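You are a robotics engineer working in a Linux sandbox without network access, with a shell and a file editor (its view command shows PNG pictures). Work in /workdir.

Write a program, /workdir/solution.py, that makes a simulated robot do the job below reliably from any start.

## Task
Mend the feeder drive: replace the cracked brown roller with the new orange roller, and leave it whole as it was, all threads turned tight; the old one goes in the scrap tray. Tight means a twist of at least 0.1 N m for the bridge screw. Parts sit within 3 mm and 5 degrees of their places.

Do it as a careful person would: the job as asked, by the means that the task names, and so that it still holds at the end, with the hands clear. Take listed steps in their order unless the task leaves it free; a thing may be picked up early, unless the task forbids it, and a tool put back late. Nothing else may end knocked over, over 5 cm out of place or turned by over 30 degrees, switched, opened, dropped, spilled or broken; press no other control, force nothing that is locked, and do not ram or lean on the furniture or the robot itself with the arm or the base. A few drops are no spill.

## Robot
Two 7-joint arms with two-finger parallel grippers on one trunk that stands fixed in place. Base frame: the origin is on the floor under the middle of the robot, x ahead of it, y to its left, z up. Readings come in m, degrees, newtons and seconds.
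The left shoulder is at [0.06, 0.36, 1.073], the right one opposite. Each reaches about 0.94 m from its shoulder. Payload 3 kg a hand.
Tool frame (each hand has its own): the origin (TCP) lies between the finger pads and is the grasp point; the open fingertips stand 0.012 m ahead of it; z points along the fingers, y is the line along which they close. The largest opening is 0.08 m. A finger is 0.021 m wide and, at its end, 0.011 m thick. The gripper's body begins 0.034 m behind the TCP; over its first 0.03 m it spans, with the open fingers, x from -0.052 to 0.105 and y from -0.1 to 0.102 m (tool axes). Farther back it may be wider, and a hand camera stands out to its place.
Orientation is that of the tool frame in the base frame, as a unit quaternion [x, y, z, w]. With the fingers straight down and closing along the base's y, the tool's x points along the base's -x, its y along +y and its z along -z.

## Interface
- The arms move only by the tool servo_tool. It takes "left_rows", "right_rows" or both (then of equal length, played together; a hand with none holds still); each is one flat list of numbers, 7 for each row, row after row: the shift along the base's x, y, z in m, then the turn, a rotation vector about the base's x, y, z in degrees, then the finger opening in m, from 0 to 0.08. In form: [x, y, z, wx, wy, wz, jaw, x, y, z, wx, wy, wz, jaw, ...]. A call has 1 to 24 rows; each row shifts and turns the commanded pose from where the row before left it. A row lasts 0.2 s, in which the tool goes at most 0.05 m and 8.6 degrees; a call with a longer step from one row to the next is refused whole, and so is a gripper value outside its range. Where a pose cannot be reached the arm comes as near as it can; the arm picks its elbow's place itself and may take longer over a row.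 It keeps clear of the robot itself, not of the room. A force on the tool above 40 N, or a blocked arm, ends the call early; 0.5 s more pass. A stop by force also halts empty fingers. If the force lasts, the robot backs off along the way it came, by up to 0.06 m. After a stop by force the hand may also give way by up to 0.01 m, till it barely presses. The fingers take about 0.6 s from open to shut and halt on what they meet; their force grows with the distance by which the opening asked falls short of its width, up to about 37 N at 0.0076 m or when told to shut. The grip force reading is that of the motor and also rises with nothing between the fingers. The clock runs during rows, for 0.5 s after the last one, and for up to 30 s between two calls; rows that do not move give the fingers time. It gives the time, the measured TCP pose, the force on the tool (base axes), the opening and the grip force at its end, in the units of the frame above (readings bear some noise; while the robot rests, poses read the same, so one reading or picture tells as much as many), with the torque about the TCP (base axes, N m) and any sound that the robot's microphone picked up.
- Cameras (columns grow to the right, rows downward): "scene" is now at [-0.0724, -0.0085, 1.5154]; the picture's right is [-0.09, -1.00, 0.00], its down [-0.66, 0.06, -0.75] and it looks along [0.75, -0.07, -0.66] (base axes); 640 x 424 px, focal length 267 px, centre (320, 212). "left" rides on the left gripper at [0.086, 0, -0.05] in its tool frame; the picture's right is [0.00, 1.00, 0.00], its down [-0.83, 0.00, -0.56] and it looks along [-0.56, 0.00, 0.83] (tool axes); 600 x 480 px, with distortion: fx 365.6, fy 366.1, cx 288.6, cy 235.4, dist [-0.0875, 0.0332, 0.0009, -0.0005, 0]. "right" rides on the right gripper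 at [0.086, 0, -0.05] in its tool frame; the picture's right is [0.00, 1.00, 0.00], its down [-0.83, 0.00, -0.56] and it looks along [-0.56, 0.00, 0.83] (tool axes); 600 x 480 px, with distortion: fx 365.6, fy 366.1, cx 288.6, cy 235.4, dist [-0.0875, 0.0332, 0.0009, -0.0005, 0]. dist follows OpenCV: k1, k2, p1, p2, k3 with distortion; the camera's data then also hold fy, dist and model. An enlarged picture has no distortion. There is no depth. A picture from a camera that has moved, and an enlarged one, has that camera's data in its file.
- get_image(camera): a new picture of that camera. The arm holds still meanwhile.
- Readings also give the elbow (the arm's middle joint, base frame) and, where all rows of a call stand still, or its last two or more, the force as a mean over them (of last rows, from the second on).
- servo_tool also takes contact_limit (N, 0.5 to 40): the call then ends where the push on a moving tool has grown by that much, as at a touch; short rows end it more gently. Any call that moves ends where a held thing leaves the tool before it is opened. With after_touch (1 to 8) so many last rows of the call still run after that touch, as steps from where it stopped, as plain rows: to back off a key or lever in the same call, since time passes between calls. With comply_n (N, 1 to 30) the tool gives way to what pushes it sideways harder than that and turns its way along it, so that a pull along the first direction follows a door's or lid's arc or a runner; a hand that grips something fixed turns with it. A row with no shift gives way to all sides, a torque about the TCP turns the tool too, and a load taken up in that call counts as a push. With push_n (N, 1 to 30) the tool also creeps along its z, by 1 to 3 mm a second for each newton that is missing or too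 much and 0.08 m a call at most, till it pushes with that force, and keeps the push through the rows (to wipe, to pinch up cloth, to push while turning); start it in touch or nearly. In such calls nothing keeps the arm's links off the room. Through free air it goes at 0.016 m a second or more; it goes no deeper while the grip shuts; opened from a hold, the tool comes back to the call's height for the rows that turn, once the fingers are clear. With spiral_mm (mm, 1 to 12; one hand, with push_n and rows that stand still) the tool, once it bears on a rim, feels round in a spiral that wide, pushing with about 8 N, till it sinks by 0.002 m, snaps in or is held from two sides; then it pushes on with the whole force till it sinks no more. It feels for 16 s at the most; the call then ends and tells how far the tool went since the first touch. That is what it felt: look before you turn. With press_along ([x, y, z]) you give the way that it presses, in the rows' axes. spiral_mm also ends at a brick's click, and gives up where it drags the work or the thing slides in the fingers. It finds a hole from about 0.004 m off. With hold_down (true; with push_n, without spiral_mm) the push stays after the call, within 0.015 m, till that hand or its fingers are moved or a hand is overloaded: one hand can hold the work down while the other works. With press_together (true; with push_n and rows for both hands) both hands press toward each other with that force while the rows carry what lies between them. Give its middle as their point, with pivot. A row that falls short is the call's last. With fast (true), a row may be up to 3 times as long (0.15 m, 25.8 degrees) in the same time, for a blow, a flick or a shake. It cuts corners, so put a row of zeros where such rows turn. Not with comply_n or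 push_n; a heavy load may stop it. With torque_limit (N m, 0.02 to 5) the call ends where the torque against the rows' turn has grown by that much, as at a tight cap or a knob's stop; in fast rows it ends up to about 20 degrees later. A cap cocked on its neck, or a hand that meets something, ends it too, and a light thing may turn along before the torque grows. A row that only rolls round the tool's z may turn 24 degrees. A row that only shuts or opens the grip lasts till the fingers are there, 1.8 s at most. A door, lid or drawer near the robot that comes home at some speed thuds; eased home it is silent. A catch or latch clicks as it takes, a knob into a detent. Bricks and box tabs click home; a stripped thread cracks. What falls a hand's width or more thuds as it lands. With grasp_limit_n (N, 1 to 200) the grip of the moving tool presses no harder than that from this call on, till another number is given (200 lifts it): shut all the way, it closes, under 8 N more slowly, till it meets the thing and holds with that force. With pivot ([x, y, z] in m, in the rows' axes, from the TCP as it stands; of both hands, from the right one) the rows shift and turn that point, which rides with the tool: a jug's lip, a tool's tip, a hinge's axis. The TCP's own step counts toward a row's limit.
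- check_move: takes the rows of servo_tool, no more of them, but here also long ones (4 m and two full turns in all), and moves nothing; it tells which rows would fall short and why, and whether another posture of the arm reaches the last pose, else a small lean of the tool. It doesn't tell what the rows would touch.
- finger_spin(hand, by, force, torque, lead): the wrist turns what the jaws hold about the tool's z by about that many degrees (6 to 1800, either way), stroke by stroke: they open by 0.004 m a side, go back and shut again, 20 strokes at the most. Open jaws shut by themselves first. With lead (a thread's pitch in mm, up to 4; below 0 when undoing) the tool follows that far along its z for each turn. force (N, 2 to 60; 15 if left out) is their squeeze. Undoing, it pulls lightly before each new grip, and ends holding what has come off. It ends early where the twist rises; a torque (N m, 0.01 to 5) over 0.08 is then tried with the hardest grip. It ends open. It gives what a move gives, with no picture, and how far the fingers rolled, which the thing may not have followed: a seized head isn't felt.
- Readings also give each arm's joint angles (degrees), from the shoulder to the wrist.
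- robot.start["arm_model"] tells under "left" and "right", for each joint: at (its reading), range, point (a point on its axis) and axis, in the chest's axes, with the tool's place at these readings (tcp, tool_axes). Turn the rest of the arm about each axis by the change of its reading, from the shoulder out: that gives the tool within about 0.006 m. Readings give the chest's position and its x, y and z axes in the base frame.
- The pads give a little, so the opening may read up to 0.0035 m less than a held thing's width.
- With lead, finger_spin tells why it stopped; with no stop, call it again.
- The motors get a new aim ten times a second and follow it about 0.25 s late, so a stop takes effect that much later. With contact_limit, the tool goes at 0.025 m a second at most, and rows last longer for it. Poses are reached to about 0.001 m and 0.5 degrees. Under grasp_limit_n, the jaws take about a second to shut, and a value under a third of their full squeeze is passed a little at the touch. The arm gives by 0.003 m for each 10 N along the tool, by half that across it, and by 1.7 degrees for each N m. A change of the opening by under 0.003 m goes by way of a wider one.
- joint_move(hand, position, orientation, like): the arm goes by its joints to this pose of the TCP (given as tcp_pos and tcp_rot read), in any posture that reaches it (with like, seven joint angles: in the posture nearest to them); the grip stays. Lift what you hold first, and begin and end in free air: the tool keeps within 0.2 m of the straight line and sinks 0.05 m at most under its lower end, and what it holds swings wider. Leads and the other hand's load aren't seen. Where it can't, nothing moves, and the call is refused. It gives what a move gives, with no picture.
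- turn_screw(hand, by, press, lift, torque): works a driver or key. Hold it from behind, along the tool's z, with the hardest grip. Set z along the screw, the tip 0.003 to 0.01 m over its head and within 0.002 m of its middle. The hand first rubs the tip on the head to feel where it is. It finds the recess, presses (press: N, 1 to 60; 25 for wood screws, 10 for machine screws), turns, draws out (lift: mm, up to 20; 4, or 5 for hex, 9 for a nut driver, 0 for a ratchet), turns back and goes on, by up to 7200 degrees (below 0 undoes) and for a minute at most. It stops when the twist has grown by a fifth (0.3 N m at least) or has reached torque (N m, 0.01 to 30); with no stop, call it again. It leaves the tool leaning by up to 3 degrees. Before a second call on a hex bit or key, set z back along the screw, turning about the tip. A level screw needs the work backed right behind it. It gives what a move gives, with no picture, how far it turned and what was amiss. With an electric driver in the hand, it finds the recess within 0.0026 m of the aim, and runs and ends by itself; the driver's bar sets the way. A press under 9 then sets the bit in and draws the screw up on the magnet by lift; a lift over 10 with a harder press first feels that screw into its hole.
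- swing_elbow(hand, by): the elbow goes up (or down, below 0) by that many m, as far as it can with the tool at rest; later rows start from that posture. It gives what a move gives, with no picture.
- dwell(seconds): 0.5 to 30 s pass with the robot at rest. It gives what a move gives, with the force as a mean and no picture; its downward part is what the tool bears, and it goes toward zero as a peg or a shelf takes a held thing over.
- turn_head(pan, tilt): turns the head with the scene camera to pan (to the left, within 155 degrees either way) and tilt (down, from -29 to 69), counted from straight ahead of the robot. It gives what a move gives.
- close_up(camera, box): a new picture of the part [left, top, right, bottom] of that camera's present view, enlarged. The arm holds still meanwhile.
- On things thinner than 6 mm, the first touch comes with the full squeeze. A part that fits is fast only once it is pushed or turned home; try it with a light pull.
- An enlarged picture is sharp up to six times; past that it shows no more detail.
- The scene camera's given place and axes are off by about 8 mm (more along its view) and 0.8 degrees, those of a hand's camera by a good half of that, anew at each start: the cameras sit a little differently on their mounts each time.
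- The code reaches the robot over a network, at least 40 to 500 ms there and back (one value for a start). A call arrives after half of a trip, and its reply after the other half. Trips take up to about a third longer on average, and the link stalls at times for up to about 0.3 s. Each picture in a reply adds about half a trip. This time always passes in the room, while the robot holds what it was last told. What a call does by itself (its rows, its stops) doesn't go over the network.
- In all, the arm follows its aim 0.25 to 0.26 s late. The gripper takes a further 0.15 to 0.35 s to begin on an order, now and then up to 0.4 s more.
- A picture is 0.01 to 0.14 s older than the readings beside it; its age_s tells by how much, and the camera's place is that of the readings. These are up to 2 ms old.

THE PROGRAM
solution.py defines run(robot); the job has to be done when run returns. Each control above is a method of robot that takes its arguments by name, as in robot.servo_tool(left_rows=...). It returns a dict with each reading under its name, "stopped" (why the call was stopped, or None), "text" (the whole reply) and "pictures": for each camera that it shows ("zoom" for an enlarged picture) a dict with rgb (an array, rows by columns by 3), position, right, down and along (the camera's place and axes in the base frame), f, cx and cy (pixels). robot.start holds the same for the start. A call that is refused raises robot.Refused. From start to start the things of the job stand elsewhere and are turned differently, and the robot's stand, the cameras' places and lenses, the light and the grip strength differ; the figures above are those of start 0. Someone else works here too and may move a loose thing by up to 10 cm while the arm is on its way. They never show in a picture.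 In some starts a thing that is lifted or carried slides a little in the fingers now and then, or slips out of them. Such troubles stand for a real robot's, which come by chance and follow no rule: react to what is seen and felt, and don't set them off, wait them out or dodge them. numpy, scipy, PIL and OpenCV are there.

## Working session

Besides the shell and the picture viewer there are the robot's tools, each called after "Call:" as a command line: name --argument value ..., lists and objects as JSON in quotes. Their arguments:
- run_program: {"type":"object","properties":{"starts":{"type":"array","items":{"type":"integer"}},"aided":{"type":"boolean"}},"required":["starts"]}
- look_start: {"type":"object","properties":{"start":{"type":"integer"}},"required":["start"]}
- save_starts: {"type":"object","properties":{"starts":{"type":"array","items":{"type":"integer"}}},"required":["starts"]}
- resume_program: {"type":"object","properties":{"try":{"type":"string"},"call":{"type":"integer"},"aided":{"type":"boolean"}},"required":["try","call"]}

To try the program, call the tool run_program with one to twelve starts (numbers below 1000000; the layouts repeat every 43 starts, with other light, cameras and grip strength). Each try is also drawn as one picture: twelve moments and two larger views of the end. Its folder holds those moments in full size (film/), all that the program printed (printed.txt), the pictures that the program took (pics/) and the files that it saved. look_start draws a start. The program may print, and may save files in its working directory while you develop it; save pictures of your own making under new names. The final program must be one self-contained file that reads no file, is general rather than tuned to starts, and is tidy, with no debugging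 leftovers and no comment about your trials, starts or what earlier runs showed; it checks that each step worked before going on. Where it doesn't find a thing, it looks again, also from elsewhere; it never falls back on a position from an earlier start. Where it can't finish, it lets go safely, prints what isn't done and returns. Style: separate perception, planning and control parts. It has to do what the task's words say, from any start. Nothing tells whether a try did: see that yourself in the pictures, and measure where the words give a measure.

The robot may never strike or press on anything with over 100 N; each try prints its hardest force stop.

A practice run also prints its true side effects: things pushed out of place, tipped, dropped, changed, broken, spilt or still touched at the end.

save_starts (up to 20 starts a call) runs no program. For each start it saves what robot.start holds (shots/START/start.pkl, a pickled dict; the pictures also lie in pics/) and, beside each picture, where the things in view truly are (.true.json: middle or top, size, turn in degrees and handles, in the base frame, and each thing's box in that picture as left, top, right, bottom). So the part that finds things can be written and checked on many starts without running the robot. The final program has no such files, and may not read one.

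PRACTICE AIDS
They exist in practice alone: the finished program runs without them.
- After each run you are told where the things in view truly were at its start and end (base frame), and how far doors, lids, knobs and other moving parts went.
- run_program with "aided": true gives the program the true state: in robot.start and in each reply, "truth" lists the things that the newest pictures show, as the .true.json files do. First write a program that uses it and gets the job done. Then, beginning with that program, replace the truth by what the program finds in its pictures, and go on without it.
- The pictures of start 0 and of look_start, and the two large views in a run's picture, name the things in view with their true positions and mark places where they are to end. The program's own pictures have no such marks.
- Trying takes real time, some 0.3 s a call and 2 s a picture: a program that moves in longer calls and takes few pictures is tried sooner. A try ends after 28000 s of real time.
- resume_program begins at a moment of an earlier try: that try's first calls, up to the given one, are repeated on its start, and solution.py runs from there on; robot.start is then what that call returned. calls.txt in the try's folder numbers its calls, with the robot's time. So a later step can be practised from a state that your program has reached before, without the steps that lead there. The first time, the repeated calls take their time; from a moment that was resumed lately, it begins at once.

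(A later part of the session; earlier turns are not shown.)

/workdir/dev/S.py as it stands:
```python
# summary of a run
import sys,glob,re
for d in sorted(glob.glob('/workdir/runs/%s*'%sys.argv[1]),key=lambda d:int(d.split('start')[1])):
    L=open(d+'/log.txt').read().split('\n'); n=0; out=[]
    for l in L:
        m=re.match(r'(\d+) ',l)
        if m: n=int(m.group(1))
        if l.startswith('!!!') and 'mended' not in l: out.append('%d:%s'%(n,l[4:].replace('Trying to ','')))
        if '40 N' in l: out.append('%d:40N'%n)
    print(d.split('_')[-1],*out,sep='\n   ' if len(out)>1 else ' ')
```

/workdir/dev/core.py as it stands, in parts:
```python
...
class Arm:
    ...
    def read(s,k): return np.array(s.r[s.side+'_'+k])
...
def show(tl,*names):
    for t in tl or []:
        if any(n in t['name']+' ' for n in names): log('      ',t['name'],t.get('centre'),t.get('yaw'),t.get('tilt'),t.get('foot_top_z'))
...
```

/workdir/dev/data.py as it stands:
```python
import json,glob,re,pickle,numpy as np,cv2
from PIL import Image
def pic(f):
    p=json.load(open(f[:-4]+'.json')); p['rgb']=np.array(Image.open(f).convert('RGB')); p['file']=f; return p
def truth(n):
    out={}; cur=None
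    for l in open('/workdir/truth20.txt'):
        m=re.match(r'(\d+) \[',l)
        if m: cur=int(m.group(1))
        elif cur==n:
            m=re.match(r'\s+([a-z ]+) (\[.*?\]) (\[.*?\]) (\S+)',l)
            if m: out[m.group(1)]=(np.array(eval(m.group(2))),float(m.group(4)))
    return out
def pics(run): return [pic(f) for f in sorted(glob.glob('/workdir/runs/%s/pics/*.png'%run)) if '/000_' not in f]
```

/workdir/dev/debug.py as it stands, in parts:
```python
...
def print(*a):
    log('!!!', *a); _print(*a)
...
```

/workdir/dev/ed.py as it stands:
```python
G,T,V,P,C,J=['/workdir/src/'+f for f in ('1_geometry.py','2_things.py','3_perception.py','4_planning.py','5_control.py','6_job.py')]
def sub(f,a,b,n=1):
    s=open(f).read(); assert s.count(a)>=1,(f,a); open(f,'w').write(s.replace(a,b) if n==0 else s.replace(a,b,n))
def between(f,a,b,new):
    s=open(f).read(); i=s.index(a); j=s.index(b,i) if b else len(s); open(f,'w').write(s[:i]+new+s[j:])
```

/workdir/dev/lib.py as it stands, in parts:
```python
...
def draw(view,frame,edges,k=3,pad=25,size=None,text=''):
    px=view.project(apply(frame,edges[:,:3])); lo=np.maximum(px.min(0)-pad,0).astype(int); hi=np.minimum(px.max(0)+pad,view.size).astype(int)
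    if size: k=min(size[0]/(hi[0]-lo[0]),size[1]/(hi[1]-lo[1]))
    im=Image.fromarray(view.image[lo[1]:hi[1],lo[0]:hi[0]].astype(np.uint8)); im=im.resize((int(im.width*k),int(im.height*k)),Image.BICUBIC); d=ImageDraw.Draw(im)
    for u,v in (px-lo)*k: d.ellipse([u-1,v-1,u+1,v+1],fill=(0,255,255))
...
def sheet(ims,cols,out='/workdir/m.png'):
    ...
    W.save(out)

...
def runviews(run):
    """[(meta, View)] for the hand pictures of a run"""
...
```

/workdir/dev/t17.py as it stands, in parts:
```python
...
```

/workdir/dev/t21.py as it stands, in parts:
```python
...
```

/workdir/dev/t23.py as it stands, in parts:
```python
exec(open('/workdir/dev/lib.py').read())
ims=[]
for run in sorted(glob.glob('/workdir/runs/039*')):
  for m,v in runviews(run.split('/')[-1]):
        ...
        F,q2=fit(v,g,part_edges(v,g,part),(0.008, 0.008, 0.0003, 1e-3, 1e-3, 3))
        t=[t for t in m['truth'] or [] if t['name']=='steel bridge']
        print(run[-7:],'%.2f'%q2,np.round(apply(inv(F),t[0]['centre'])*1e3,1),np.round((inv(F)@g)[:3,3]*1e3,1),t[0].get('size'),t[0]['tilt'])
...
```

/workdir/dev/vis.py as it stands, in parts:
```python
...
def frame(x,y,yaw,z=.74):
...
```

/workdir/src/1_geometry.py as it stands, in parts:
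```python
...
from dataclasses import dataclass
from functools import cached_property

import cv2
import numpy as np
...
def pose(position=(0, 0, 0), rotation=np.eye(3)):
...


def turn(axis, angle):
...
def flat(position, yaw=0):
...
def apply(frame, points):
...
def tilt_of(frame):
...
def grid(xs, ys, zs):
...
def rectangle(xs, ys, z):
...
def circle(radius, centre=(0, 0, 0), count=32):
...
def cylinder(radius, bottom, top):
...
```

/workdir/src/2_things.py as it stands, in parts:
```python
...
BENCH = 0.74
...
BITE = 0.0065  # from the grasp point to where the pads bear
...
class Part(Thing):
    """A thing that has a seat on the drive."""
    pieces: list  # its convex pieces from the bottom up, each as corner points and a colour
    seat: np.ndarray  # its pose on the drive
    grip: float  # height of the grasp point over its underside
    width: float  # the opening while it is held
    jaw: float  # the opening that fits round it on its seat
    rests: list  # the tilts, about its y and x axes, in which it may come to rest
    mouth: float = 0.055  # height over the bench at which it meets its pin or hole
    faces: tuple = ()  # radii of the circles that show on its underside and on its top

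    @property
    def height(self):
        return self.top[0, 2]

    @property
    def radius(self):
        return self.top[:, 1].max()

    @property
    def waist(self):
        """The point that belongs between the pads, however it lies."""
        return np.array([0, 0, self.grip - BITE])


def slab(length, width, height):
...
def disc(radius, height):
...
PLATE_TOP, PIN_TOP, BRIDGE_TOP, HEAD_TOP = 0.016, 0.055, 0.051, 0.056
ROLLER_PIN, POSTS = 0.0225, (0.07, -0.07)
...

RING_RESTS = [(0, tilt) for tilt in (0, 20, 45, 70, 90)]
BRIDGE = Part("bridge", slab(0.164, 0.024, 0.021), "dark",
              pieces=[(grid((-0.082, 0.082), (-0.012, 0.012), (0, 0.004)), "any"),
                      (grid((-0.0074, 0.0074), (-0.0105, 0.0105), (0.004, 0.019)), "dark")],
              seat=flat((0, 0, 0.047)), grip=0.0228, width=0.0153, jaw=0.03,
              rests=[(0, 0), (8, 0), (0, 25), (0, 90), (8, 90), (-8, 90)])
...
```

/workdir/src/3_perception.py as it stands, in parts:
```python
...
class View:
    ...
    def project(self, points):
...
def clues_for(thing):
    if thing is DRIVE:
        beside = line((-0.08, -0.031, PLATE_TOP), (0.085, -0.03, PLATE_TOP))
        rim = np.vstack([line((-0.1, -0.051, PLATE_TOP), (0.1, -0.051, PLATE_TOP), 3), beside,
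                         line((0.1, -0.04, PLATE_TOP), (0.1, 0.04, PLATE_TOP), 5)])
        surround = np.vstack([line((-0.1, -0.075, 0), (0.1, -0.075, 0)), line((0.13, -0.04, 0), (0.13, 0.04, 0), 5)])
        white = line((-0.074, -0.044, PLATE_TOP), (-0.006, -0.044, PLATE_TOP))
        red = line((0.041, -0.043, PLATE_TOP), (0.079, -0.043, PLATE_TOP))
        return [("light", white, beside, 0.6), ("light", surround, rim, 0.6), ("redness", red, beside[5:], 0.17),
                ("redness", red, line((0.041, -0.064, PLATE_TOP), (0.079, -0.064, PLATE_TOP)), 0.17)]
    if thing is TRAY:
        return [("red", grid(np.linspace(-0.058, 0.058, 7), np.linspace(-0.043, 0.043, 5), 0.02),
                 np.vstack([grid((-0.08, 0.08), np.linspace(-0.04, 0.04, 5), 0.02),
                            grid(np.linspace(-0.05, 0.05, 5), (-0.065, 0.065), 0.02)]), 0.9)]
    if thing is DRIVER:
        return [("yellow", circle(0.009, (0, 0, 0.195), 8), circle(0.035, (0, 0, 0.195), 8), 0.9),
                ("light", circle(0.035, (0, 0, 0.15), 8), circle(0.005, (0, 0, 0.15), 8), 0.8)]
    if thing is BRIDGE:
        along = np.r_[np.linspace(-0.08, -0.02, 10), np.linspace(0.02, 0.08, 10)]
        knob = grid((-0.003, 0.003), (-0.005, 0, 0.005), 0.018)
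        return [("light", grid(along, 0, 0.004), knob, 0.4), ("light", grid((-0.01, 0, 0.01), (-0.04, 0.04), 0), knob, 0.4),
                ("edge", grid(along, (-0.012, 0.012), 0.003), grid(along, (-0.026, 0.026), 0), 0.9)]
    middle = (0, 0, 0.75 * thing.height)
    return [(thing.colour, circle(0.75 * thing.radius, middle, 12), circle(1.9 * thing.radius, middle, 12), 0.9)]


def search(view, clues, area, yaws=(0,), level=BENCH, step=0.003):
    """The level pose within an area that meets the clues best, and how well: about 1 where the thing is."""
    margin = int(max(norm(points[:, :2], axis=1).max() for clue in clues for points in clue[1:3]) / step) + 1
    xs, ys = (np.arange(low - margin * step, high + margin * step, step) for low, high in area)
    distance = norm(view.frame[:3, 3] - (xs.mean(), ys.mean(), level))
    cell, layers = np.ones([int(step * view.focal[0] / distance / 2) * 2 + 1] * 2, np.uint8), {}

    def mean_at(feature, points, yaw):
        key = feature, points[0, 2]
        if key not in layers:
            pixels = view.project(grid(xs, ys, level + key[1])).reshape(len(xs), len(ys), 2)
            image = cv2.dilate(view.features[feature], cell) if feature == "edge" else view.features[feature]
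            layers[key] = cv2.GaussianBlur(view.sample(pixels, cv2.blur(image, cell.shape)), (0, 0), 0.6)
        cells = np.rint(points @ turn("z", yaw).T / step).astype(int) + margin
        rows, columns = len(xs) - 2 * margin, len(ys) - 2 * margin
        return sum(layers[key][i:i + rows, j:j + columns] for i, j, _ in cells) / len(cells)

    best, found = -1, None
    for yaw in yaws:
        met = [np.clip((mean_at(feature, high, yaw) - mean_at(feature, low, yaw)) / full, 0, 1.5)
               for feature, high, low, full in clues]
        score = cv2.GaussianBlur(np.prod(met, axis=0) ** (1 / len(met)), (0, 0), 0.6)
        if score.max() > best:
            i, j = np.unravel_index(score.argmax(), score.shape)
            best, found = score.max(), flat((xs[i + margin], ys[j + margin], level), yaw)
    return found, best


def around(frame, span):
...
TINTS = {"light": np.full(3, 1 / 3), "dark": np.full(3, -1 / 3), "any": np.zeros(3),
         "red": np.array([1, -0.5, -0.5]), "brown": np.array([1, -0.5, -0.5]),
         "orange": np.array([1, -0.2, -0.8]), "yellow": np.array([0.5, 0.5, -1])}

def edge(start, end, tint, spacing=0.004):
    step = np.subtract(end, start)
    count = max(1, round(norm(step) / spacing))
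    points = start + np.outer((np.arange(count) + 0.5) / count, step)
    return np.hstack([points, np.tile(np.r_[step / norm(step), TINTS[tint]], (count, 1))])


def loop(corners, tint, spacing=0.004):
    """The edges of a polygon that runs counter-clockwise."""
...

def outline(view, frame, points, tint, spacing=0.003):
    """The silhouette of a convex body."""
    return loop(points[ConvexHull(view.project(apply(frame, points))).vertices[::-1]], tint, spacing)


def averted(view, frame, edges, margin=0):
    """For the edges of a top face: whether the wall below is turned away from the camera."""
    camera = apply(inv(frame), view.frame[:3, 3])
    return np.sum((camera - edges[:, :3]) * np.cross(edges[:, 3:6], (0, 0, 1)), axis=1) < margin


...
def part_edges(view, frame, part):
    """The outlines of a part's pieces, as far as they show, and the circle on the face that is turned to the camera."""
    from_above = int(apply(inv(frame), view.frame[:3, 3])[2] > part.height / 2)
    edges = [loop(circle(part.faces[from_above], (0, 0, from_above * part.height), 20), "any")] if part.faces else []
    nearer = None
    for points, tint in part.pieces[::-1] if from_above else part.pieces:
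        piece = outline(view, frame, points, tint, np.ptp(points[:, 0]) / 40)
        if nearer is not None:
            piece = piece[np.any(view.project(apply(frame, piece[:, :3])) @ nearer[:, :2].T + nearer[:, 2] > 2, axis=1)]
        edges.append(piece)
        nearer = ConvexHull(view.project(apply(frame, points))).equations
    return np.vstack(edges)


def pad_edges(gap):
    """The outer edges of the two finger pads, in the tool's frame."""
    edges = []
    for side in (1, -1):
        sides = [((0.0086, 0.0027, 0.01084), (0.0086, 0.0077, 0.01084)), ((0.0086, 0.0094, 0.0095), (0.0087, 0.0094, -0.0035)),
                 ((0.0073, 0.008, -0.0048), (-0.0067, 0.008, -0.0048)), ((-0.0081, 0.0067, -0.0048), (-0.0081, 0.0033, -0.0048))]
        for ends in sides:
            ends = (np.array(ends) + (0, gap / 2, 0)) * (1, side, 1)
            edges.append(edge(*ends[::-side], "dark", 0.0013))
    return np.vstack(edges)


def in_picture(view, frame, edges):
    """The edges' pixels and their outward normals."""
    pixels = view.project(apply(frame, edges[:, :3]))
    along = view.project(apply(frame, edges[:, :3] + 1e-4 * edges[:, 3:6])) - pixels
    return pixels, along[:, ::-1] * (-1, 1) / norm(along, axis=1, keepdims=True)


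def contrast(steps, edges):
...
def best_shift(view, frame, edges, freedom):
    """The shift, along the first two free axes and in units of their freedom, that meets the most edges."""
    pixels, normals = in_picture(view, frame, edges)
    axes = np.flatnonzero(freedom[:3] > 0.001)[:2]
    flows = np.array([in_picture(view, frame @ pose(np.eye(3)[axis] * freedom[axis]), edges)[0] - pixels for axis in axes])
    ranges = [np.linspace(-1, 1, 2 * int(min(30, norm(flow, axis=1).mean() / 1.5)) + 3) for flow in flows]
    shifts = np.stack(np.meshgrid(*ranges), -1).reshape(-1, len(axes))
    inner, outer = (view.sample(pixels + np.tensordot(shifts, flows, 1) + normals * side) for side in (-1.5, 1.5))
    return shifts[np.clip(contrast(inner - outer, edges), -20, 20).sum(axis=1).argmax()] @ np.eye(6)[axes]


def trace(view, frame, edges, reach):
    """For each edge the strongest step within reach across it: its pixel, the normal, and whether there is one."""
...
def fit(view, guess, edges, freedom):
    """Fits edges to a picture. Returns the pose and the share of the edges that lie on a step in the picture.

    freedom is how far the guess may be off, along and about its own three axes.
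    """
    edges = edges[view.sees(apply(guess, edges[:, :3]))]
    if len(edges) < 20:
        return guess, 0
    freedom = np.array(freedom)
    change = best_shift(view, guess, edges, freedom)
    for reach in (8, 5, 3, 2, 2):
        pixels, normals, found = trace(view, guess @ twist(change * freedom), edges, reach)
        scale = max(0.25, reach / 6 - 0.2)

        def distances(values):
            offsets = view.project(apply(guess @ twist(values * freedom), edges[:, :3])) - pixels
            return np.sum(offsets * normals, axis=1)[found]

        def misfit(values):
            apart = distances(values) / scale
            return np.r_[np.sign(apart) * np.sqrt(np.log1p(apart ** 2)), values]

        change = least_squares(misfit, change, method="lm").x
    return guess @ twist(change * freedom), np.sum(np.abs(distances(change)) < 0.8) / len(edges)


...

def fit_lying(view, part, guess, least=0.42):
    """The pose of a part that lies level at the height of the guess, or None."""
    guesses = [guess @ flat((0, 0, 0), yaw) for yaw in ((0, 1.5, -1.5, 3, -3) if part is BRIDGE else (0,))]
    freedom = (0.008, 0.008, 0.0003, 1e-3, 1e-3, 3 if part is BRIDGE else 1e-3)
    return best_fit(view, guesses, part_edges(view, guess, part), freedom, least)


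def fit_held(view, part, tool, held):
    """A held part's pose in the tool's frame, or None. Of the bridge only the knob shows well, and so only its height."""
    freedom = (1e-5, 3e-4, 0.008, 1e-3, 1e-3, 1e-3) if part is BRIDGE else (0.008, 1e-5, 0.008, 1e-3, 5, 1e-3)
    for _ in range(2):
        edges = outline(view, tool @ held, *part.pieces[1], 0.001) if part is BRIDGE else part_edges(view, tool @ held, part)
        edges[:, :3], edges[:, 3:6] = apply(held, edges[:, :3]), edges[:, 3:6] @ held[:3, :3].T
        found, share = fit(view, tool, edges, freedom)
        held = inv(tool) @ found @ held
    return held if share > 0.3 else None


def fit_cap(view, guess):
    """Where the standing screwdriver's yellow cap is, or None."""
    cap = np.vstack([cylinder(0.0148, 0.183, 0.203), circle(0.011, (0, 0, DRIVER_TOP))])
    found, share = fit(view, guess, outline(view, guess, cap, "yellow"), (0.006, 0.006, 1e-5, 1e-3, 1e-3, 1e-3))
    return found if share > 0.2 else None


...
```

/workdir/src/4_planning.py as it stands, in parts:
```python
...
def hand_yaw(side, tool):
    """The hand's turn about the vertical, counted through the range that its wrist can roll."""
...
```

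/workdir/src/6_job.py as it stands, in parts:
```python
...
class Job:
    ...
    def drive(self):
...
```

View /workdir/m.png

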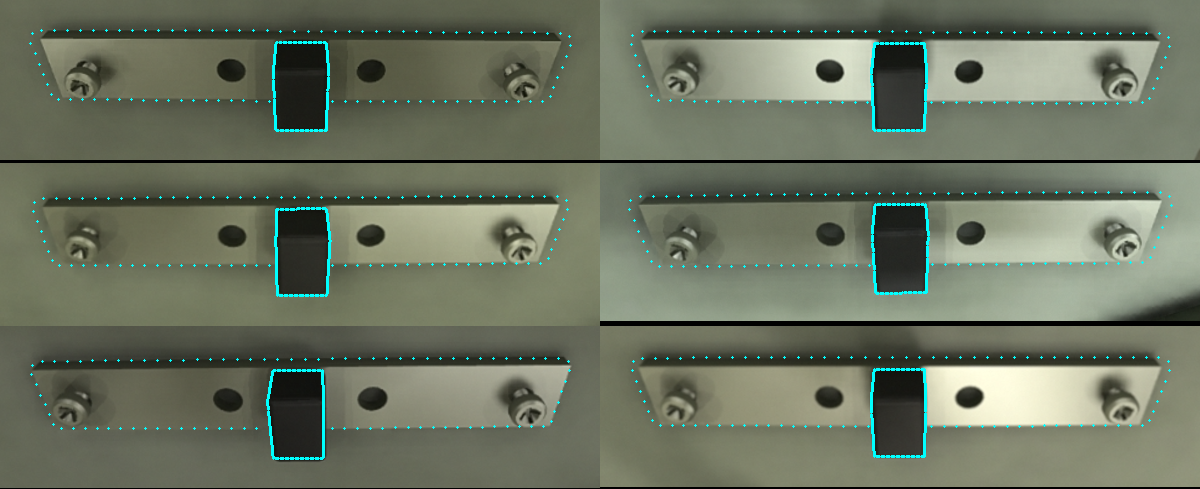

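```bash
cd /workdir && cat > /tmp/p.py <<'EOF'
exec(open('/workdir/dev/ed.py').read())
between(V,'def outline(','def averted','''def outline(view, frame, points, tint):
    """The silhouette of a convex body."""
    spacing = 4 * norm(frame[:3, 3] - view.frame[:3, 3]) / view.focal[0]
    return loop(points[ConvexHull(view.project(apply(frame, points))).vertices[::-1]], tint, spacing)


''')
sub(V,'outline(view, frame, points, tint, np.ptp(points[:, 0]) / 40)','outline(view, frame, points, tint)')
sub(V,'outline(view, tool @ held, *part.pieces[1], 0.001)','outline(view, tool @ held, *part.pieces[1])')
EOF
python3 /tmp/p.py; python3 dev/t23.py; cat > dev/t24.py <<'EOF'
exec(open('/workdir/dev/lib.py').read())
for run in sorted(glob.glob('/workdir/runs/039*')):
  for m,v in runviews(run.split('/')[-1]):
    if m['who'].endswith('pick_up') and 'bridge' in m['places'] and norm(m['places']['bridge'][:2,3]-m['aim'][:2,3])<.02:
        g=m['places']['bridge']; part=BRIDGE
        E=part_edges(v,g,part); E=E[abs(E[:,0])>.012]
        F,q2=fit(v,g,E,(0.008, 0.008, 0.003, 1e-3, 1e-3, 3))
        t=[t for t in m['truth'] or [] if t['name']=='steel bridge']
        def ed(p):
            return grid((-p[0],p[0]),(-p[1],p[1]),(.004,p[2]))
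        p=np.array([.0074,.0105,.019])
        for it in range(3):
            pts=ed(p); E=outline(v,F,pts,'dark'); px,n,ok=trace(v,F,E,4)
            def res(q):
                P=E[:,:3].copy(); P[:,0]*=q[0]/p[0]; P[:,1]*=q[1]/p[1]; P[:,2]=.004+(P[:,2]-.004)*(q[2]-.004)/(p[2]-.004)
                return np.sum((v.project(apply(F,P))-px)*n,1)[ok]
            p=least_squares(res,p,loss='soft_l1',x_scale=.001).x
        print(run[-7:],'%.2f'%q2,np.round(apply(inv(F),t[0]['centre'])*1e3,1),np.round(p*1e3,2))
EOF
python3 dev/t24.py
```

```text
start10 0.55 [ 0.3  0.1 10.2] [-1.1  0.5  0.2] [0.164, 0.024, 0.021] 0
start11 0.45 [ 0.8  1.2 10.5] [0.8 1.2 0.5] [0.164, 0.024, 0.021] 0
start12 0.52 [0.6 0.4 9.3] [ 0.1 -0.5 -0.7] [0.164, 0.024, 0.021] 0
start14 0.70 [-0.6  1.1  9.5] [-0.6  1.1 -0.5] [0.164, 0.024, 0.021] 0
start15 0.41 [ 0.5 -1.5  8.7] [-0.9 -1.9 -1.3] [0.164, 0.024, 0.021] 0
start17 0.53 [-1.   0.7  8.8] [-1.9  0.2 -1.2] [0.164, 0.024, 0.021] 0
start18 0.49 [-0.2  1.1  9.7] [-0.2  0.1 -0.3] [0.164, 0.024, 0.021] 0
start19 0.64 [-0.4  1.6 10.2] [-2.4  0.6  0.2] [0.164, 0.024, 0.021] 0
_start8 0.44 [-0.3 -2.4 10. ] [-1.3 -0.7 -0. ] [0.164, 0.024, 0.021] 0
start10 0.59 [ 0.3 -0.3 10.2] [ 7.73 11.42 19.31]
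start11 0.57 [ 0.8  1.2 10.6] [ 7.75 11.17 19.53]
start12 0.84 [ 10.4 -12.6  23.3] [ 6.07 13.61 18.3 ]
start14 0.82 [-8.1 -8.  20.6] [ 6.6  13.18 18.38]Traceback (most recent call last):
  File "/workdir/dev/t24.py", line 13, in <module>
    pts=ed(p); E=outline(v,F,pts,'dark'); px,n,ok=trace(v,F,E,4)
                                                  ~~~~~^^^^^^^^^
  File "/workdir/src/3_perception.py", line 236, in trace
    profile = sum(view.sample(across + normals[:, ::-1] * (side, -side)) for side in (-1, 0, 1)) / 3
              ~~~^^^^^^^^^^^^^^^^^^^^^^^^^^^^^^^^^^^^^^^^^^^^^^^^^^^^^^^^^^^^^^^^^^^^^^^^^^^^^^^
  File "/workdir/src/3_perception.py", line 236, in <genexpr>
    profile = sum(view.sample(across + normals[:, ::-1] * (side, -side)) for side in (-1, 0, 1)) / 3
                  ~~~~~~~~~~~^^^^^^^^^^^^^^^^^^^^^^^^^^^^^^^^^^^^^^^^^^^
  File "/workdir/src/3_perception.py", line 48, in sample
    return cv2.remap(self.image if image is None else image, pixels[..., 0], pixels[..., 1], cv2.INTER_CUBIC)
           ~~~~~~~~~^^^^^^^^^^^^^^^^^^^^^^^^^^^^^^^^^^^^^^^^^^^^^^^^^^^^^^^^^^^^^^^^^^^^^^^^^^^^^^^^^^^^^^^^^
cv2.error: OpenCV(4.12.0) /io/opencv/modules/imgproc/src/imgwarp.cpp:1713: error: (-215:Assertion failed) dst.cols < SHRT_MAX && dst.rows < SHRT_MAX && src.cols < SHRT_MAX && src.rows < SHRT_MAX in function 'remap'
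```

```bash
cd /workdir && cat > /tmp/p.py <<'EOF'
exec(open('/workdir/dev/ed.py').read())
sub(T,'''    faces: tuple = ()  # radii of the circles that show on its underside and on its top
''','')
sub(T,'''    seat: np.ndarray  # its pose''','''    marks: list  # the circles on its underside and its top, each as x, z, radius and colour
    seat: np.ndarray  # its pose''')
between(T,'RING_RESTS =',None,'''
def ring(name, colour, radius, height, core, **fields):
    return Part(name, disc(radius, height), colour, pieces=[(cylinder(radius - 0.0002, 0.0003, height - 0.0003), colour)],
                marks=[(0, z, core, "any") for z in (0, height)], rests=[(0, tilt) for tilt in (0, 20, 45, 70, 90)], **fields)


BRIDGE = Part("bridge", slab(0.164, 0.024, 0.021), "dark",
              pieces=[(grid((-0.082, 0.082), (-0.012, 0.012), (0, 0.004)), "any"),
                      (grid((-0.0076, 0.0076), (-0.011, 0.011), (0.004, 0.0192)), "dark")],
              marks=[(x, z, 0.004, "dark") for x in (*POSTS, ROLLER_PIN, -ROLLER_PIN) for z in (0, 0.004)],
              seat=flat((0, 0, 0.047)), grip=0.0228, width=0.0153, jaw=0.03,
              rests=[(0, 0), (8, 0), (0, 25), (0, 90), (8, 90), (-8, 90)])
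SPACER = ring("spacer", "yellow", 0.01, 0.009, 0.0043, seat=flat((ROLLER_PIN, 0, 0.037)), grip=0.0135, width=0.0186, jaw=0.032)
OLD_ROLLER, NEW_ROLLER = (
    ring(name, colour, 0.018, 0.018, 0.009, seat=flat((ROLLER_PIN, 0, 0.019), 65), grip=0.017, width=0.035, jaw=0.046)
    for name, colour in (("cracked roller", "brown"), ("new roller", "orange")))
SCREWS = [Part("screw", disc(0.006, 0.012), "edge",
               pieces=[(np.vstack([circle(0.0021), cylinder(0.0029, 0.0008, 0.008)]), "any"),
                       (np.vstack([cylinder(0.0055, 0.008, 0.011), circle(0.0044, (0, 0, 0.012))]), "any")],
               marks=[(0, 0, 0.0021, "any"), (0, 0.012, 0.0044, "any")],
               seat=flat((u, 0, 0.047)), grip=0.0168, width=0.0095, jaw=0.019, mouth=BRIDGE_TOP,
               rests=[(0, tilt) for tilt in (0, 71, 90, 180)]) for u in POSTS]


''')
sub(V,'''    edges = [loop(circle(part.faces[from_above], (0, 0, from_above * part.height), 20), "any")] if part.faces else []
''','''    edges = [loop(circle(radius, (x, 0, z), 20), tint) for x, z, radius, tint in part.marks if (z > 0) == from_above]
''')
sub(V,'and the circle on the face','and the marks on the face')
sub(V,'from_above = int(apply(inv(frame), view.frame[:3, 3])[2] > part.height / 2)','from_above = apply(inv(frame), view.frame[:3, 3])[2] > part.height / 2')
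EOF
python3 /tmp/p.py; python3 dev/t23.py; python3 dev/S.py 041; ls runs/041_start0/pics | head -60 | tr '\n' ' '
```

```text
start10 0.58 [ 0.3  0.2 10.2] [-1.1  0.5  0.2] [0.164, 0.024, 0.021] 0
start11 0.47 [ 0.8  1.2 10.5] [0.8 1.2 0.5] [0.164, 0.024, 0.021] 0
start12 0.57 [0.5 0.5 9.2] [ 0.  -0.4 -0.8] [0.164, 0.024, 0.021] 0
start14 0.67 [-0.2  2.   7.8] [-0.2  2.  -2.2] [0.164, 0.024, 0.021] 0
start15 0.38 [ 0.3 -1.3  8.4] [-1.1 -1.6 -1.6] [0.164, 0.024, 0.021] 0
start17 0.49 [-0.7  1.   8.4] [-1.6  0.5 -1.6] [0.164, 0.024, 0.021] 0
start18 0.46 [ 0.   0.7 10. ] [ 0.  -0.3  0. ] [0.164, 0.024, 0.021] 0
start19 0.62 [-0.3  1.7 10.1] [-2.3  0.7  0.1] [0.164, 0.024, 0.021] 0
_start8 0.44 [-0.8 -1.6  9.1] [-1.9  0.1 -0.9] [0.164, 0.024, 0.021] 0
start0 81:40N
start1
   130:take off the bridge: no room on the bench
   132:take off the bridge: no room on the bench
   134:take off the bridge: no room on the bench
   136:take off the bridge: no room on the bench
   138:take off the bridge: no room on the bench
   140:While leaving: no room on the bench
   142:Not done: take off the bridge; take off the spacer; take off the cracked roller; put the cracked roller in the scrap tray; put on the new roller; put on the spacer; put on the bridge; put in the first screw; put in the second screw; tighten the screws; put the screwdriver back; put the drive back in its place
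start8
   167:put the cracked roller in the scrap tray: the cracked roller slipped out of the fingers
   173:put the cracked roller in the scrap tray: the cracked roller isn't where it was
   179:put the cracked roller in the scrap tray: the cracked roller isn't where it was
   185:put the cracked roller in the scrap tray: the cracked roller isn't where it was
   191:put the cracked roller in the scrap tray: the cracked roller isn't where it was
   197:Not done: put the cracked roller in the scrap tray; put on the new roller; put on the spacer; put on the bridge; put in the first screw; put in the second screw; tighten the screws; put the screwdriver back; put the drive back in its place
start10
   153:take off the cracked roller: no room on the bench
   155:take off the cracked roller: no room on the bench
   157:take off the cracked roller: no room on the bench
   159:take off the cracked roller: no room on the bench
   161:take off the cracked roller: no room on the bench
   163:While leaving: no room on the bench
   165:Not done: take off the cracked roller; put the cracked roller in the scrap tray; put on the new roller; put on the spacer; put on the bridge; put in the first screw; put in the second screw; tighten the screws; put the screwdriver back; put the drive back in its place
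start13
start16
   131:take off the bridge: no room on the bench
   133:take off the bridge: no room on the bench
   135:take off the bridge: no room on the bench
   137:take off the bridge: no room on the bench
   139:take off the bridge: no room on the bench
   141:While leaving: no room on the bench
   143:Not done: take off the bridge; take off the spacer; take off the cracked roller; put the cracked roller in the scrap tray; put on the new roller; put on the spacer; put on the bridge; put in the first screw; put in the second screw; tighten the screws; put the screwdriver back; put the drive back in its place
000_left.json 000_left.png 000_right.json 000_right.png 000_scene.json 000_scene.png 005_scene.json 005_scene.png 006_zoom.json 006_zoom.png 009_right.json 009_right.png 011_right.json 011_right.png 014_right.json 014_right.png 018_zoom.json 018_zoom.png 022_right.json 022_right.png 033_right.json 033_right.png 036_right.json 036_right.png 081_right.json 081_right.png 096_right.json 096_right.png 145_right.json 145_right.png 159_right.json 159_right.png 172_right.json 172_right.png 186_right.json 186_right.png 203_left.json 203_left.png 209_left.json 209_left.png 215_left.json 215_left.png 219_right.json 219_right.png 221_right.json 221_right.png 230_right.json 230_right.png 238_right.json 238_right.png 245_right.json 245_right.png 252_right.json 252_right.png 259_right.json 259_right.png 266_right.json 266_right.png 273_right.json 273_right.png 
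```

View /workdir/m.png

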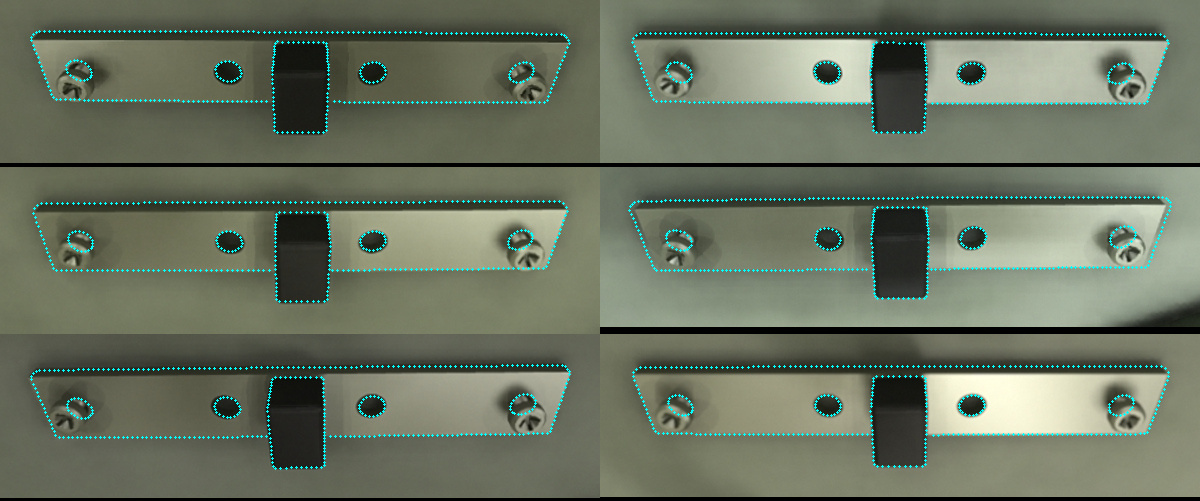

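```bash
cd /workdir && cat > /tmp/p.py <<'EOF'
exec(open('/workdir/dev/ed.py').read())
between(T,'@dataclass(eq=False, kw_only=True)','def slab(','''@dataclass
class Piece:
    """A convex piece of a part."""
    corners: np.ndarray
    colour: str
    marks: list = ()  # polygons that show on its top or, at z = 0, on its underside, each with its colour


@dataclass(eq=False, kw_only=True)
class Part(Thing):
    """A thing that has a seat on the drive."""
    pieces: list  # from the bottom up
    seat: np.ndarray  # its pose on the drive
    grip: float  # height of the grasp point over its underside
    width: float  # the opening while it is held
    jaw: float  # the opening that fits round it on its seat
    rests: list  # the tilts, about its y and x axes, in which it may come to rest
    mouth: float = 0.055  # height over the bench at which it meets its pin or hole

    @property
    def height(self):
        return self.top[0, 2]

    @property
    def radius(self):
        return self.top[:, 1].max()

    @property
    def corners(self):
        return np.vstack([piece.corners for piece in self.pieces])

    @property
    def waist(self):
        """The point that belongs between the pads, however it lies."""
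        return np.array([0, 0, self.grip - BITE])


''')
between(T,'def ring(',None,'''def ring(name, colour, radius, height, core, **fields):
    marks = [(circle(core, (0, 0, z), 20), "any") for z in (0, height)]
    return Part(name, disc(radius, height), colour, rests=[(0, tilt) for tilt in (0, 20, 45, 70, 90)],
                pieces=[Piece(cylinder(radius - 0.0002, 0.0003, height - 0.0003), colour, marks)], **fields)


BRIDGE = Part("bridge", slab(0.164, 0.024, 0.021), "dark",
              pieces=[Piece(grid((-0.082, 0.082), (-0.012, 0.012), (0, 0.004)), "any",
                            [(rectangle((-0.082, 0.082), (-0.012, 0.012), 0.004), "any")] +
                            [(circle(0.004, (x, 0, z), 20), "dark") for x in (*POSTS, ROLLER_PIN, -ROLLER_PIN) for z in (0, 0.004)]),
                      Piece(grid((-0.0076, 0.0076), (-0.011, 0.011), (0.004, 0.0192)), "dark")],
              seat=flat((0, 0, 0.047)), grip=0.0228, width=0.0153, jaw=0.03,
              rests=[(0, 0), (8, 0), (0, 25), (0, 90), (8, 90), (-8, 90)])
SPACER = ring("spacer", "yellow", 0.01, 0.009, 0.0043, seat=flat((ROLLER_PIN, 0, 0.037)), grip=0.0135, width=0.0186, jaw=0.032)
OLD_ROLLER, NEW_ROLLER = (
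    ring(name, colour, 0.018, 0.018, 0.009, seat=flat((ROLLER_PIN, 0, 0.019), 65), grip=0.017, width=0.035, jaw=0.046)
    for name, colour in (("cracked roller", "brown"), ("new roller", "orange")))
SCREWS = [Part("screw", disc(0.006, 0.012), "edge",
               pieces=[Piece(np.vstack([circle(0.0021), cylinder(0.0029, 0.0008, 0.008)]), "any", [(circle(0.0021, count=12), "any")]),
                       Piece(np.vstack([cylinder(0.0055, 0.008, 0.011), circle(0.0044, (0, 0, 0.012))]), "any",
                             [(circle(0.0044, (0, 0, 0.012)), "any")])],
               seat=flat((u, 0, 0.047)), grip=0.0168, width=0.0095, jaw=0.019, mouth=BRIDGE_TOP,
               rests=[(0, tilt) for tilt in (0, 71, 90, 180)]) for u in POSTS]


''')
between(V,'def outline(','def averted','''def spacing_in(view, frame):
    return 4 * norm(frame[:3, 3] - view.frame[:3, 3]) / view.focal[0]


def outline(view, frame, points, tint):
    """The silhouette of a convex body."""
    return loop(points[ConvexHull(view.project(apply(frame, points))).vertices[::-1]], tint, spacing_in(view, frame))


''')
between(V,'def part_edges(','def pad_edges','''def part_edges(view, frame, pieces):
    """The outlines of a part's pieces and the marks on their faces, as far as they show."""
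    from_above = apply(inv(frame), view.frame[:3, 3])[2] > 0
    edges, nearer = [], None
    for piece in pieces[::-1] if from_above else pieces:
        marks = [loop(mark, tint, spacing_in(view, frame)) for mark, tint in piece.marks if (mark[0, 2] > 0) == from_above]
        shown = np.vstack([outline(view, frame, piece.corners, piece.colour), *marks])
        if nearer is not None:
            shown = shown[np.any(view.project(apply(frame, shown[:, :3])) @ nearer[:, :2].T + nearer[:, 2] > 2, axis=1)]
        edges.append(shown)
        nearer = ConvexHull(view.project(apply(frame, piece.corners))).equations
    return np.vstack(edges)


''')
EOF
python3 /tmp/p.py; sed -i 's/part_edges(v,\([a-zA-Z]*\),\([a-zA-Z]*\))/part_edges(v,\1,\2.pieces)/g' dev/t23.py dev/t21.py dev/t17.py; python3 dev/t23.py
cat > dev/t25.py <<'EOF'
# catalogue of dropped things in hand views
exec(open('/workdir/dev/lib.py').read())
TN={'steel bridge':BRIDGE,'brass spacer':SPACER,'cracked brown roller':OLD_ROLLER,'new orange roller':NEW_ROLLER,'bridge screw':SCREWS[0]}
out=[]
for run in sorted(glob.glob('/workdir/runs/040*')+glob.glob('/workdir/runs/042*')):
  for m,v in runviews(run.split('/')[-1]):
    if 'sight' in m['who'] or 'calib' in m['who'] or 'survey' in m['who'] or 'tip' in m['who'] or 'driver' in m['who']: continue
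    T=[t for t in m['truth'] or [] if t['name'] in TN and norm(np.array(t['centre'][:2])-m['aim'][:2,3])<.012 and m['aim'][2,3]<.86]
    for t in T: out.append((run[14:],m['n'],t['name'].split()[-1],t['tilt'],round(t['centre'][2],3),'z' if 'zoom' in v.file else ''))
import collections
print(collections.Counter((o[2],o[3]//10*10,o[5]) for o in out))
print(t)
EOF
python3 dev/t25.py
```

```text
start10 0.64 [ 0.3 -0.4 10.3] [-1.1 -0.   0.3] [0.164, 0.024, 0.021] 0
start11 0.66 [ 0.8  1.2 10.5] [0.8 1.2 0.5] [0.164, 0.024, 0.021] 0
start12 0.61 [ 0.6 -0.1  9.3] [ 0.1 -1.  -0.7] [0.164, 0.024, 0.021] 0
start14 0.61 [-0.3  0.4  9.9] [-0.3  0.4 -0.1] [0.164, 0.024, 0.021] 0
start15 0.57 [-0.1 -0.7  7.8] [-1.5 -1.1 -2.2] [0.164, 0.024, 0.021] 0
start17 0.64 [-0.7  1.1  8.3] [-1.5  0.6 -1.7] [0.164, 0.024, 0.021] 0
start18 0.65 [ 0.   0.8 10. ] [ 0.  -0.2  0. ] [0.164, 0.024, 0.021] 0
start19 0.65 [-0.4  1.1 10.3] [-2.4  0.1  0.3] [0.164, 0.024, 0.021] 0
_start8 0.64 [-0.9 -1.6  9. ] [-1.9  0.2 -1. ] [0.164, 0.024, 0.021] 0
Counter({('screw', 180, ''): 60, ('screw', 0, ''): 56, ('screw', 180, 'z'): 56, ('screw', 0, 'z'): 46, ('screw', 70, ''): 16, ('bridge', 0, ''): 14, ('spacer', 0, ''): 12, ('spacer', 180, ''): 8, ('bridge', 90, ''): 6, ('screw', 30, ''): 6, ('roller', 0, ''): 6, ('roller', 10, ''): 4, ('roller', 90, ''): 2, ('roller', 30, ''): 2, ('spacer', 90, ''): 2, ('roller', 150, ''): 2, ('roller', 20, ''): 2})
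{'name': 'bridge screw', 'centre': [0.781, -0.125, 0.746], 'size': [0.011, 0.011, 0.013], 'yaw': -56.0, 'tilt': 0, 'foot_top_z': [0.74, 0.753]}
```

```bash
cd /workdir && cat > /tmp/p.py <<'EOF'
exec(open('/workdir/dev/ed.py').read())
between(V,'def edge(','def spacing_in','''def segments(starts, ends, tint, spacing):
    """Evenly spaced edges along straight lines."""
    steps = ends - starts
    counts = np.maximum(1, np.rint(norm(steps, axis=1) / spacing)).astype(int)
    shares = np.concatenate([(np.arange(count) + 0.5) / count for count in counts])[:, None]
    starts, steps = np.repeat(starts, counts, axis=0), np.repeat(steps, counts, axis=0)
    return np.c_[starts + shares * steps, steps / norm(steps, axis=1, keepdims=True), np.tile(TINTS[tint], (len(steps), 1))]


def loop(corners, tint, spacing=0.004):
    """The edges of a polygon that runs counter-clockwise."""
    return segments(corners, np.roll(corners, -1, axis=0), tint, spacing)


''')
between(V,'def pad_edges','def in_picture','''def pad_edges(gap):
    """The outer edges of the two finger pads, in the tool's frame."""
    lines = np.array([((86, 27, 108.4), (86, 77, 108.4)), ((86, 94, 95), (87, 94, -35)),
                      ((73, 80, -48), (-67, 80, -48)), ((-81, 67, -48), (-81, 33, -48))]) * 1e-4 + (0, gap / 2, 0)
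    lines = np.vstack([lines[:, ::-1], lines * (1, -1, 1)])
    return segments(lines[:, 0], lines[:, 1], "dark", 0.0013)


''')
sub(V,'''    """The shift, along the first two free axes and in units of their freedom, that meets the most edges."""''','''    """The shift, along the first two free axes and in units of their freedom, that meets the most edges, and their mean step."""''')
sub(V,'''    return shifts[np.clip(contrast(inner - outer, edges), -20, 20).sum(axis=1).argmax()] @ np.eye(6)[axes]
''','''    steps = np.clip(contrast(inner - outer, edges), -20, 20).mean(axis=1)
    return shifts[steps.argmax()] @ np.eye(6)[axes], steps.max()
''')
sub(V,'change = best_shift(view, guess, edges, freedom)','change = best_shift(view, guess, edges, freedom)[0]')
between(V,'def fit_lying','def fit_cap','''def fit_part(view, pieces, frame, anchor, freedom):
    """Fits a part that is free to shift along and to turn about the axes of an anchor."""
    local = inv(anchor) @ frame
    for _ in range(2):
        edges = part_edges(view, anchor @ local, pieces)
        edges[:, :3], edges[:, 3:6] = apply(local, edges[:, :3]), edges[:, 3:6] @ local[:3, :3].T
        anchor, share = fit(view, anchor, edges, freedom)
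    return anchor @ local, share


def fit_resting(view, part, guess):
    """Fits a part that rests about as guessed. One that lies flat stays so, and at its height."""
    rise, tilt = (1e-5, 1e-3) if abs(guess[2, 2]) > 0.999 else (0.003, 8)
    freedom = (0.006, 0.006, rise, tilt, tilt, 3 if part is BRIDGE else tilt)
    return fit_part(view, part.pieces, guess, pose(apply(guess, part.waist)), freedom)


def locate(view, part, point, levels):
    """The pose of a part that shows at a point, in whichever way it rests on one of some levels, and its share of edges."""
    camera, guesses = view.frame[:3, 3], []
    for level, (pitch, roll) in product(levels, part.rests):
        for yaw in range(0, 360, 4 if part is BRIDGE else 20 if roll % 180 else 360):
            rotation = turn("xyz", (roll, pitch, yaw))
            height = level + np.max((part.waist - part.corners) @ rotation[2])
            waist = camera + (point - camera) * (height - camera[2]) / (point[2] - camera[2])
            guesses.append(pose(waist, rotation) @ pose(-part.waist))
    freedom = np.array([0.004, 0.004, 0]) 
    steps = [best_shift(view, guess, part_edges(view, guess, part.pieces), freedom)[1] for guess in guesses]
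    fits = [fit_resting(view, part, guesses[i]) for i in np.argsort(steps)[-10:]]
    return max(fits, key=lambda found: found[1] + 0.05 * (abs(found[0][2, 2]) > 0.999))


def fit_held(view, part, tool, held):
    """A held part's pose in the tool's frame, or None. Of the bridge only the knob shows well, and so only its height."""
    freedom = (1e-5, 3e-4, 0.008, 1e-3, 1e-3, 1e-3) if part is BRIDGE else (0.008, 1e-5, 0.008, 1e-3, 5, 1e-3)
    found, share = fit_part(view, part.pieces[part is BRIDGE:], tool @ held, tool, freedom)
    return inv(tool) @ found if share > 0.3 else None


''')
sub(G,'from functools import cached_property\n','from functools import cached_property\nfrom itertools import product\n')
between(V,'    if thing is BRIDGE:\n        along','def search','''    middle = (0, 0, 0.75 * thing.height)
    if thing is BRIDGE:
        return [("light", circle(0.02, middle, 12), circle(0.004, middle, 6), 1.2)]
    if thing in SCREWS:
        return [("edge", circle(0.0025, middle, 8), circle(0.014, middle, 16), 0.8)]
    return [(thing.colour, circle(0.6 * thing.radius, middle, 12), circle(1.9 * thing.radius, middle, 12), 0.9)]


''')
EOF
python3 /tmp/p.py
cat > dev/t25.py <<'EOF'
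# locate dropped things in hand views
exec(open('/workdir/dev/lib.py').read())
import time
from multiprocessing import Pool
TN={'steel bridge':BRIDGE,'brass spacer':SPACER,'cracked brown roller':OLD_ROLLER,'new orange roller':NEW_ROLLER,'bridge screw':SCREWS[0]}
cases=[]; seen=set()
for run in sorted(glob.glob('/workdir/runs/040*')+glob.glob('/workdir/runs/042*')):
  for m,v in runviews(run.split('/')[-1]):
    if 'sight' in m['who'] or 'calib' in m['who'] or 'survey' in m['who'] or 'tip' in m['who'] or 'driver' in m['who']: continue
    T=[t for t in m['truth'] or [] if t['name'] in TN and norm(np.array(t['centre'][:2])-m['aim'][:2,3])<.012 and m['aim'][2,3]<.86]
    for t in T:
        key=(run,t['name'],t['tilt'],'zoom' in v.file,round(hand_yaw('right',m['aim'])/40))
        if key not in seen and sys.argv[1] in t['name']: cases.append((run[14:],m,v,t)); seen.add(key)
def one(i):
    run,m,v,t=cases[i]; part=TN[t['name']]; c=np.array(t['centre']); t0=time.time()
    T,q=search(v,clues_for(part),around(pose(c),.012 if 'zoom' in v.file else .03),(0,),BENCH,.002)
    F,q2=locate(v,part,apply(T,(0,0,.75*part.height)),(BENCH,BENCH+PLATE_TOP))
    mid=(0,0,part.height/2)
    tilt=tilt_of(F); tt=t['tilt'] if part in (BRIDGE,SCREWS[0]) else min(t['tilt'],180-t['tilt']); tilt=tilt if part in (BRIDGE,SCREWS[0]) else min(tilt,180-tilt)
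    e=(apply(F,mid)-c)*1e3
    s='%s %d%s z%.0f t%d>%.0f q%.2f/%.2f %s %.0fs %s'%(run[:3]+run[9:],m['n'],'z'*('zoom' in v.file),c[2]*1e3-740,tt,tilt,q,q2,np.round(e).astype(int),time.time()-t0,'BAD' if abs(tt-tilt)>10 or norm(e)>4.5 else '')
    return s,draw(v,F,part_edges(v,F,part.pieces),size=(300,200) if part is BRIDGE else (200,200),text=s)
with Pool() as p: R=p.map(one,range(len(cases)))
bad=[r for r in R if 'BAD' in r[0]]
for s,_ in (R if len(sys.argv)>2 else bad): print(s)
print(len(bad),'of',len(R))
sheet([im for s,im in (bad+[r for r in R if 'BAD' not in r[0]])[:20]],5)
EOF
nproc; python3 dev/t25.py "steel" 1
```

```text
2
0400 110 z29 t90>30 q0.86/0.61 [ 13  14 -37] 25s BAD
0400 112 z29 t90>96 q0.61/0.55 [  5 -21  17] 22s BAD
0401 112 z10 t0>16 q0.82/0.69 [  3   1 -10] 26s BAD
0401 114 z10 t0>0 q1.02/0.75 [ 0 -1  1] 26s 
04011 99 z10 t0>0 q0.71/0.78 [ 1 -1  1] 23s 
04011 101 z10 t0>1 q1.02/0.80 [ 0 -1  1] 27s 
0402 111 z27 t0>26 q0.71/0.62 [  8   0 -20] 28s BAD
0402 113 z27 t0>1 q0.85/0.64 [0 1 0] 28s 
0403 111 z10 t0>0 q0.72/0.77 [ 0 -1  1] 28s 
0403 113 z10 t0>0 q0.85/0.64 [-1  0  0] 36s 
0404 99 z29 t90>79 q0.52/0.45 [9 9 1] 25s BAD
0404 101 z29 t90>95 q1.23/0.42 [ -1 -27  18] 30s BAD
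0405 100 z23 t9>9 q0.74/0.76 [0 0 0] 28s 
0405 102 z23 t9>9 q0.68/0.66 [ 0 -1 -1] 27s 
0406 109 z10 t0>1 q0.75/0.60 [0 2 0] 27s 
0406 111 z10 t0>1 q0.87/0.66 [1 1 0] 34s 
0407 99 z10 t0>0 q0.79/0.72 [0 0 1] 26s 
0407 101 z10 t0>1 q0.92/0.66 [0 0 1] 25s 
0409 99 z12 t90>90 q0.83/0.65 [-1  0 -3] 26s 
0409 101 z12 t90>87 q1.08/0.69 [-1  2 -1] 25s 
6 of 20
```

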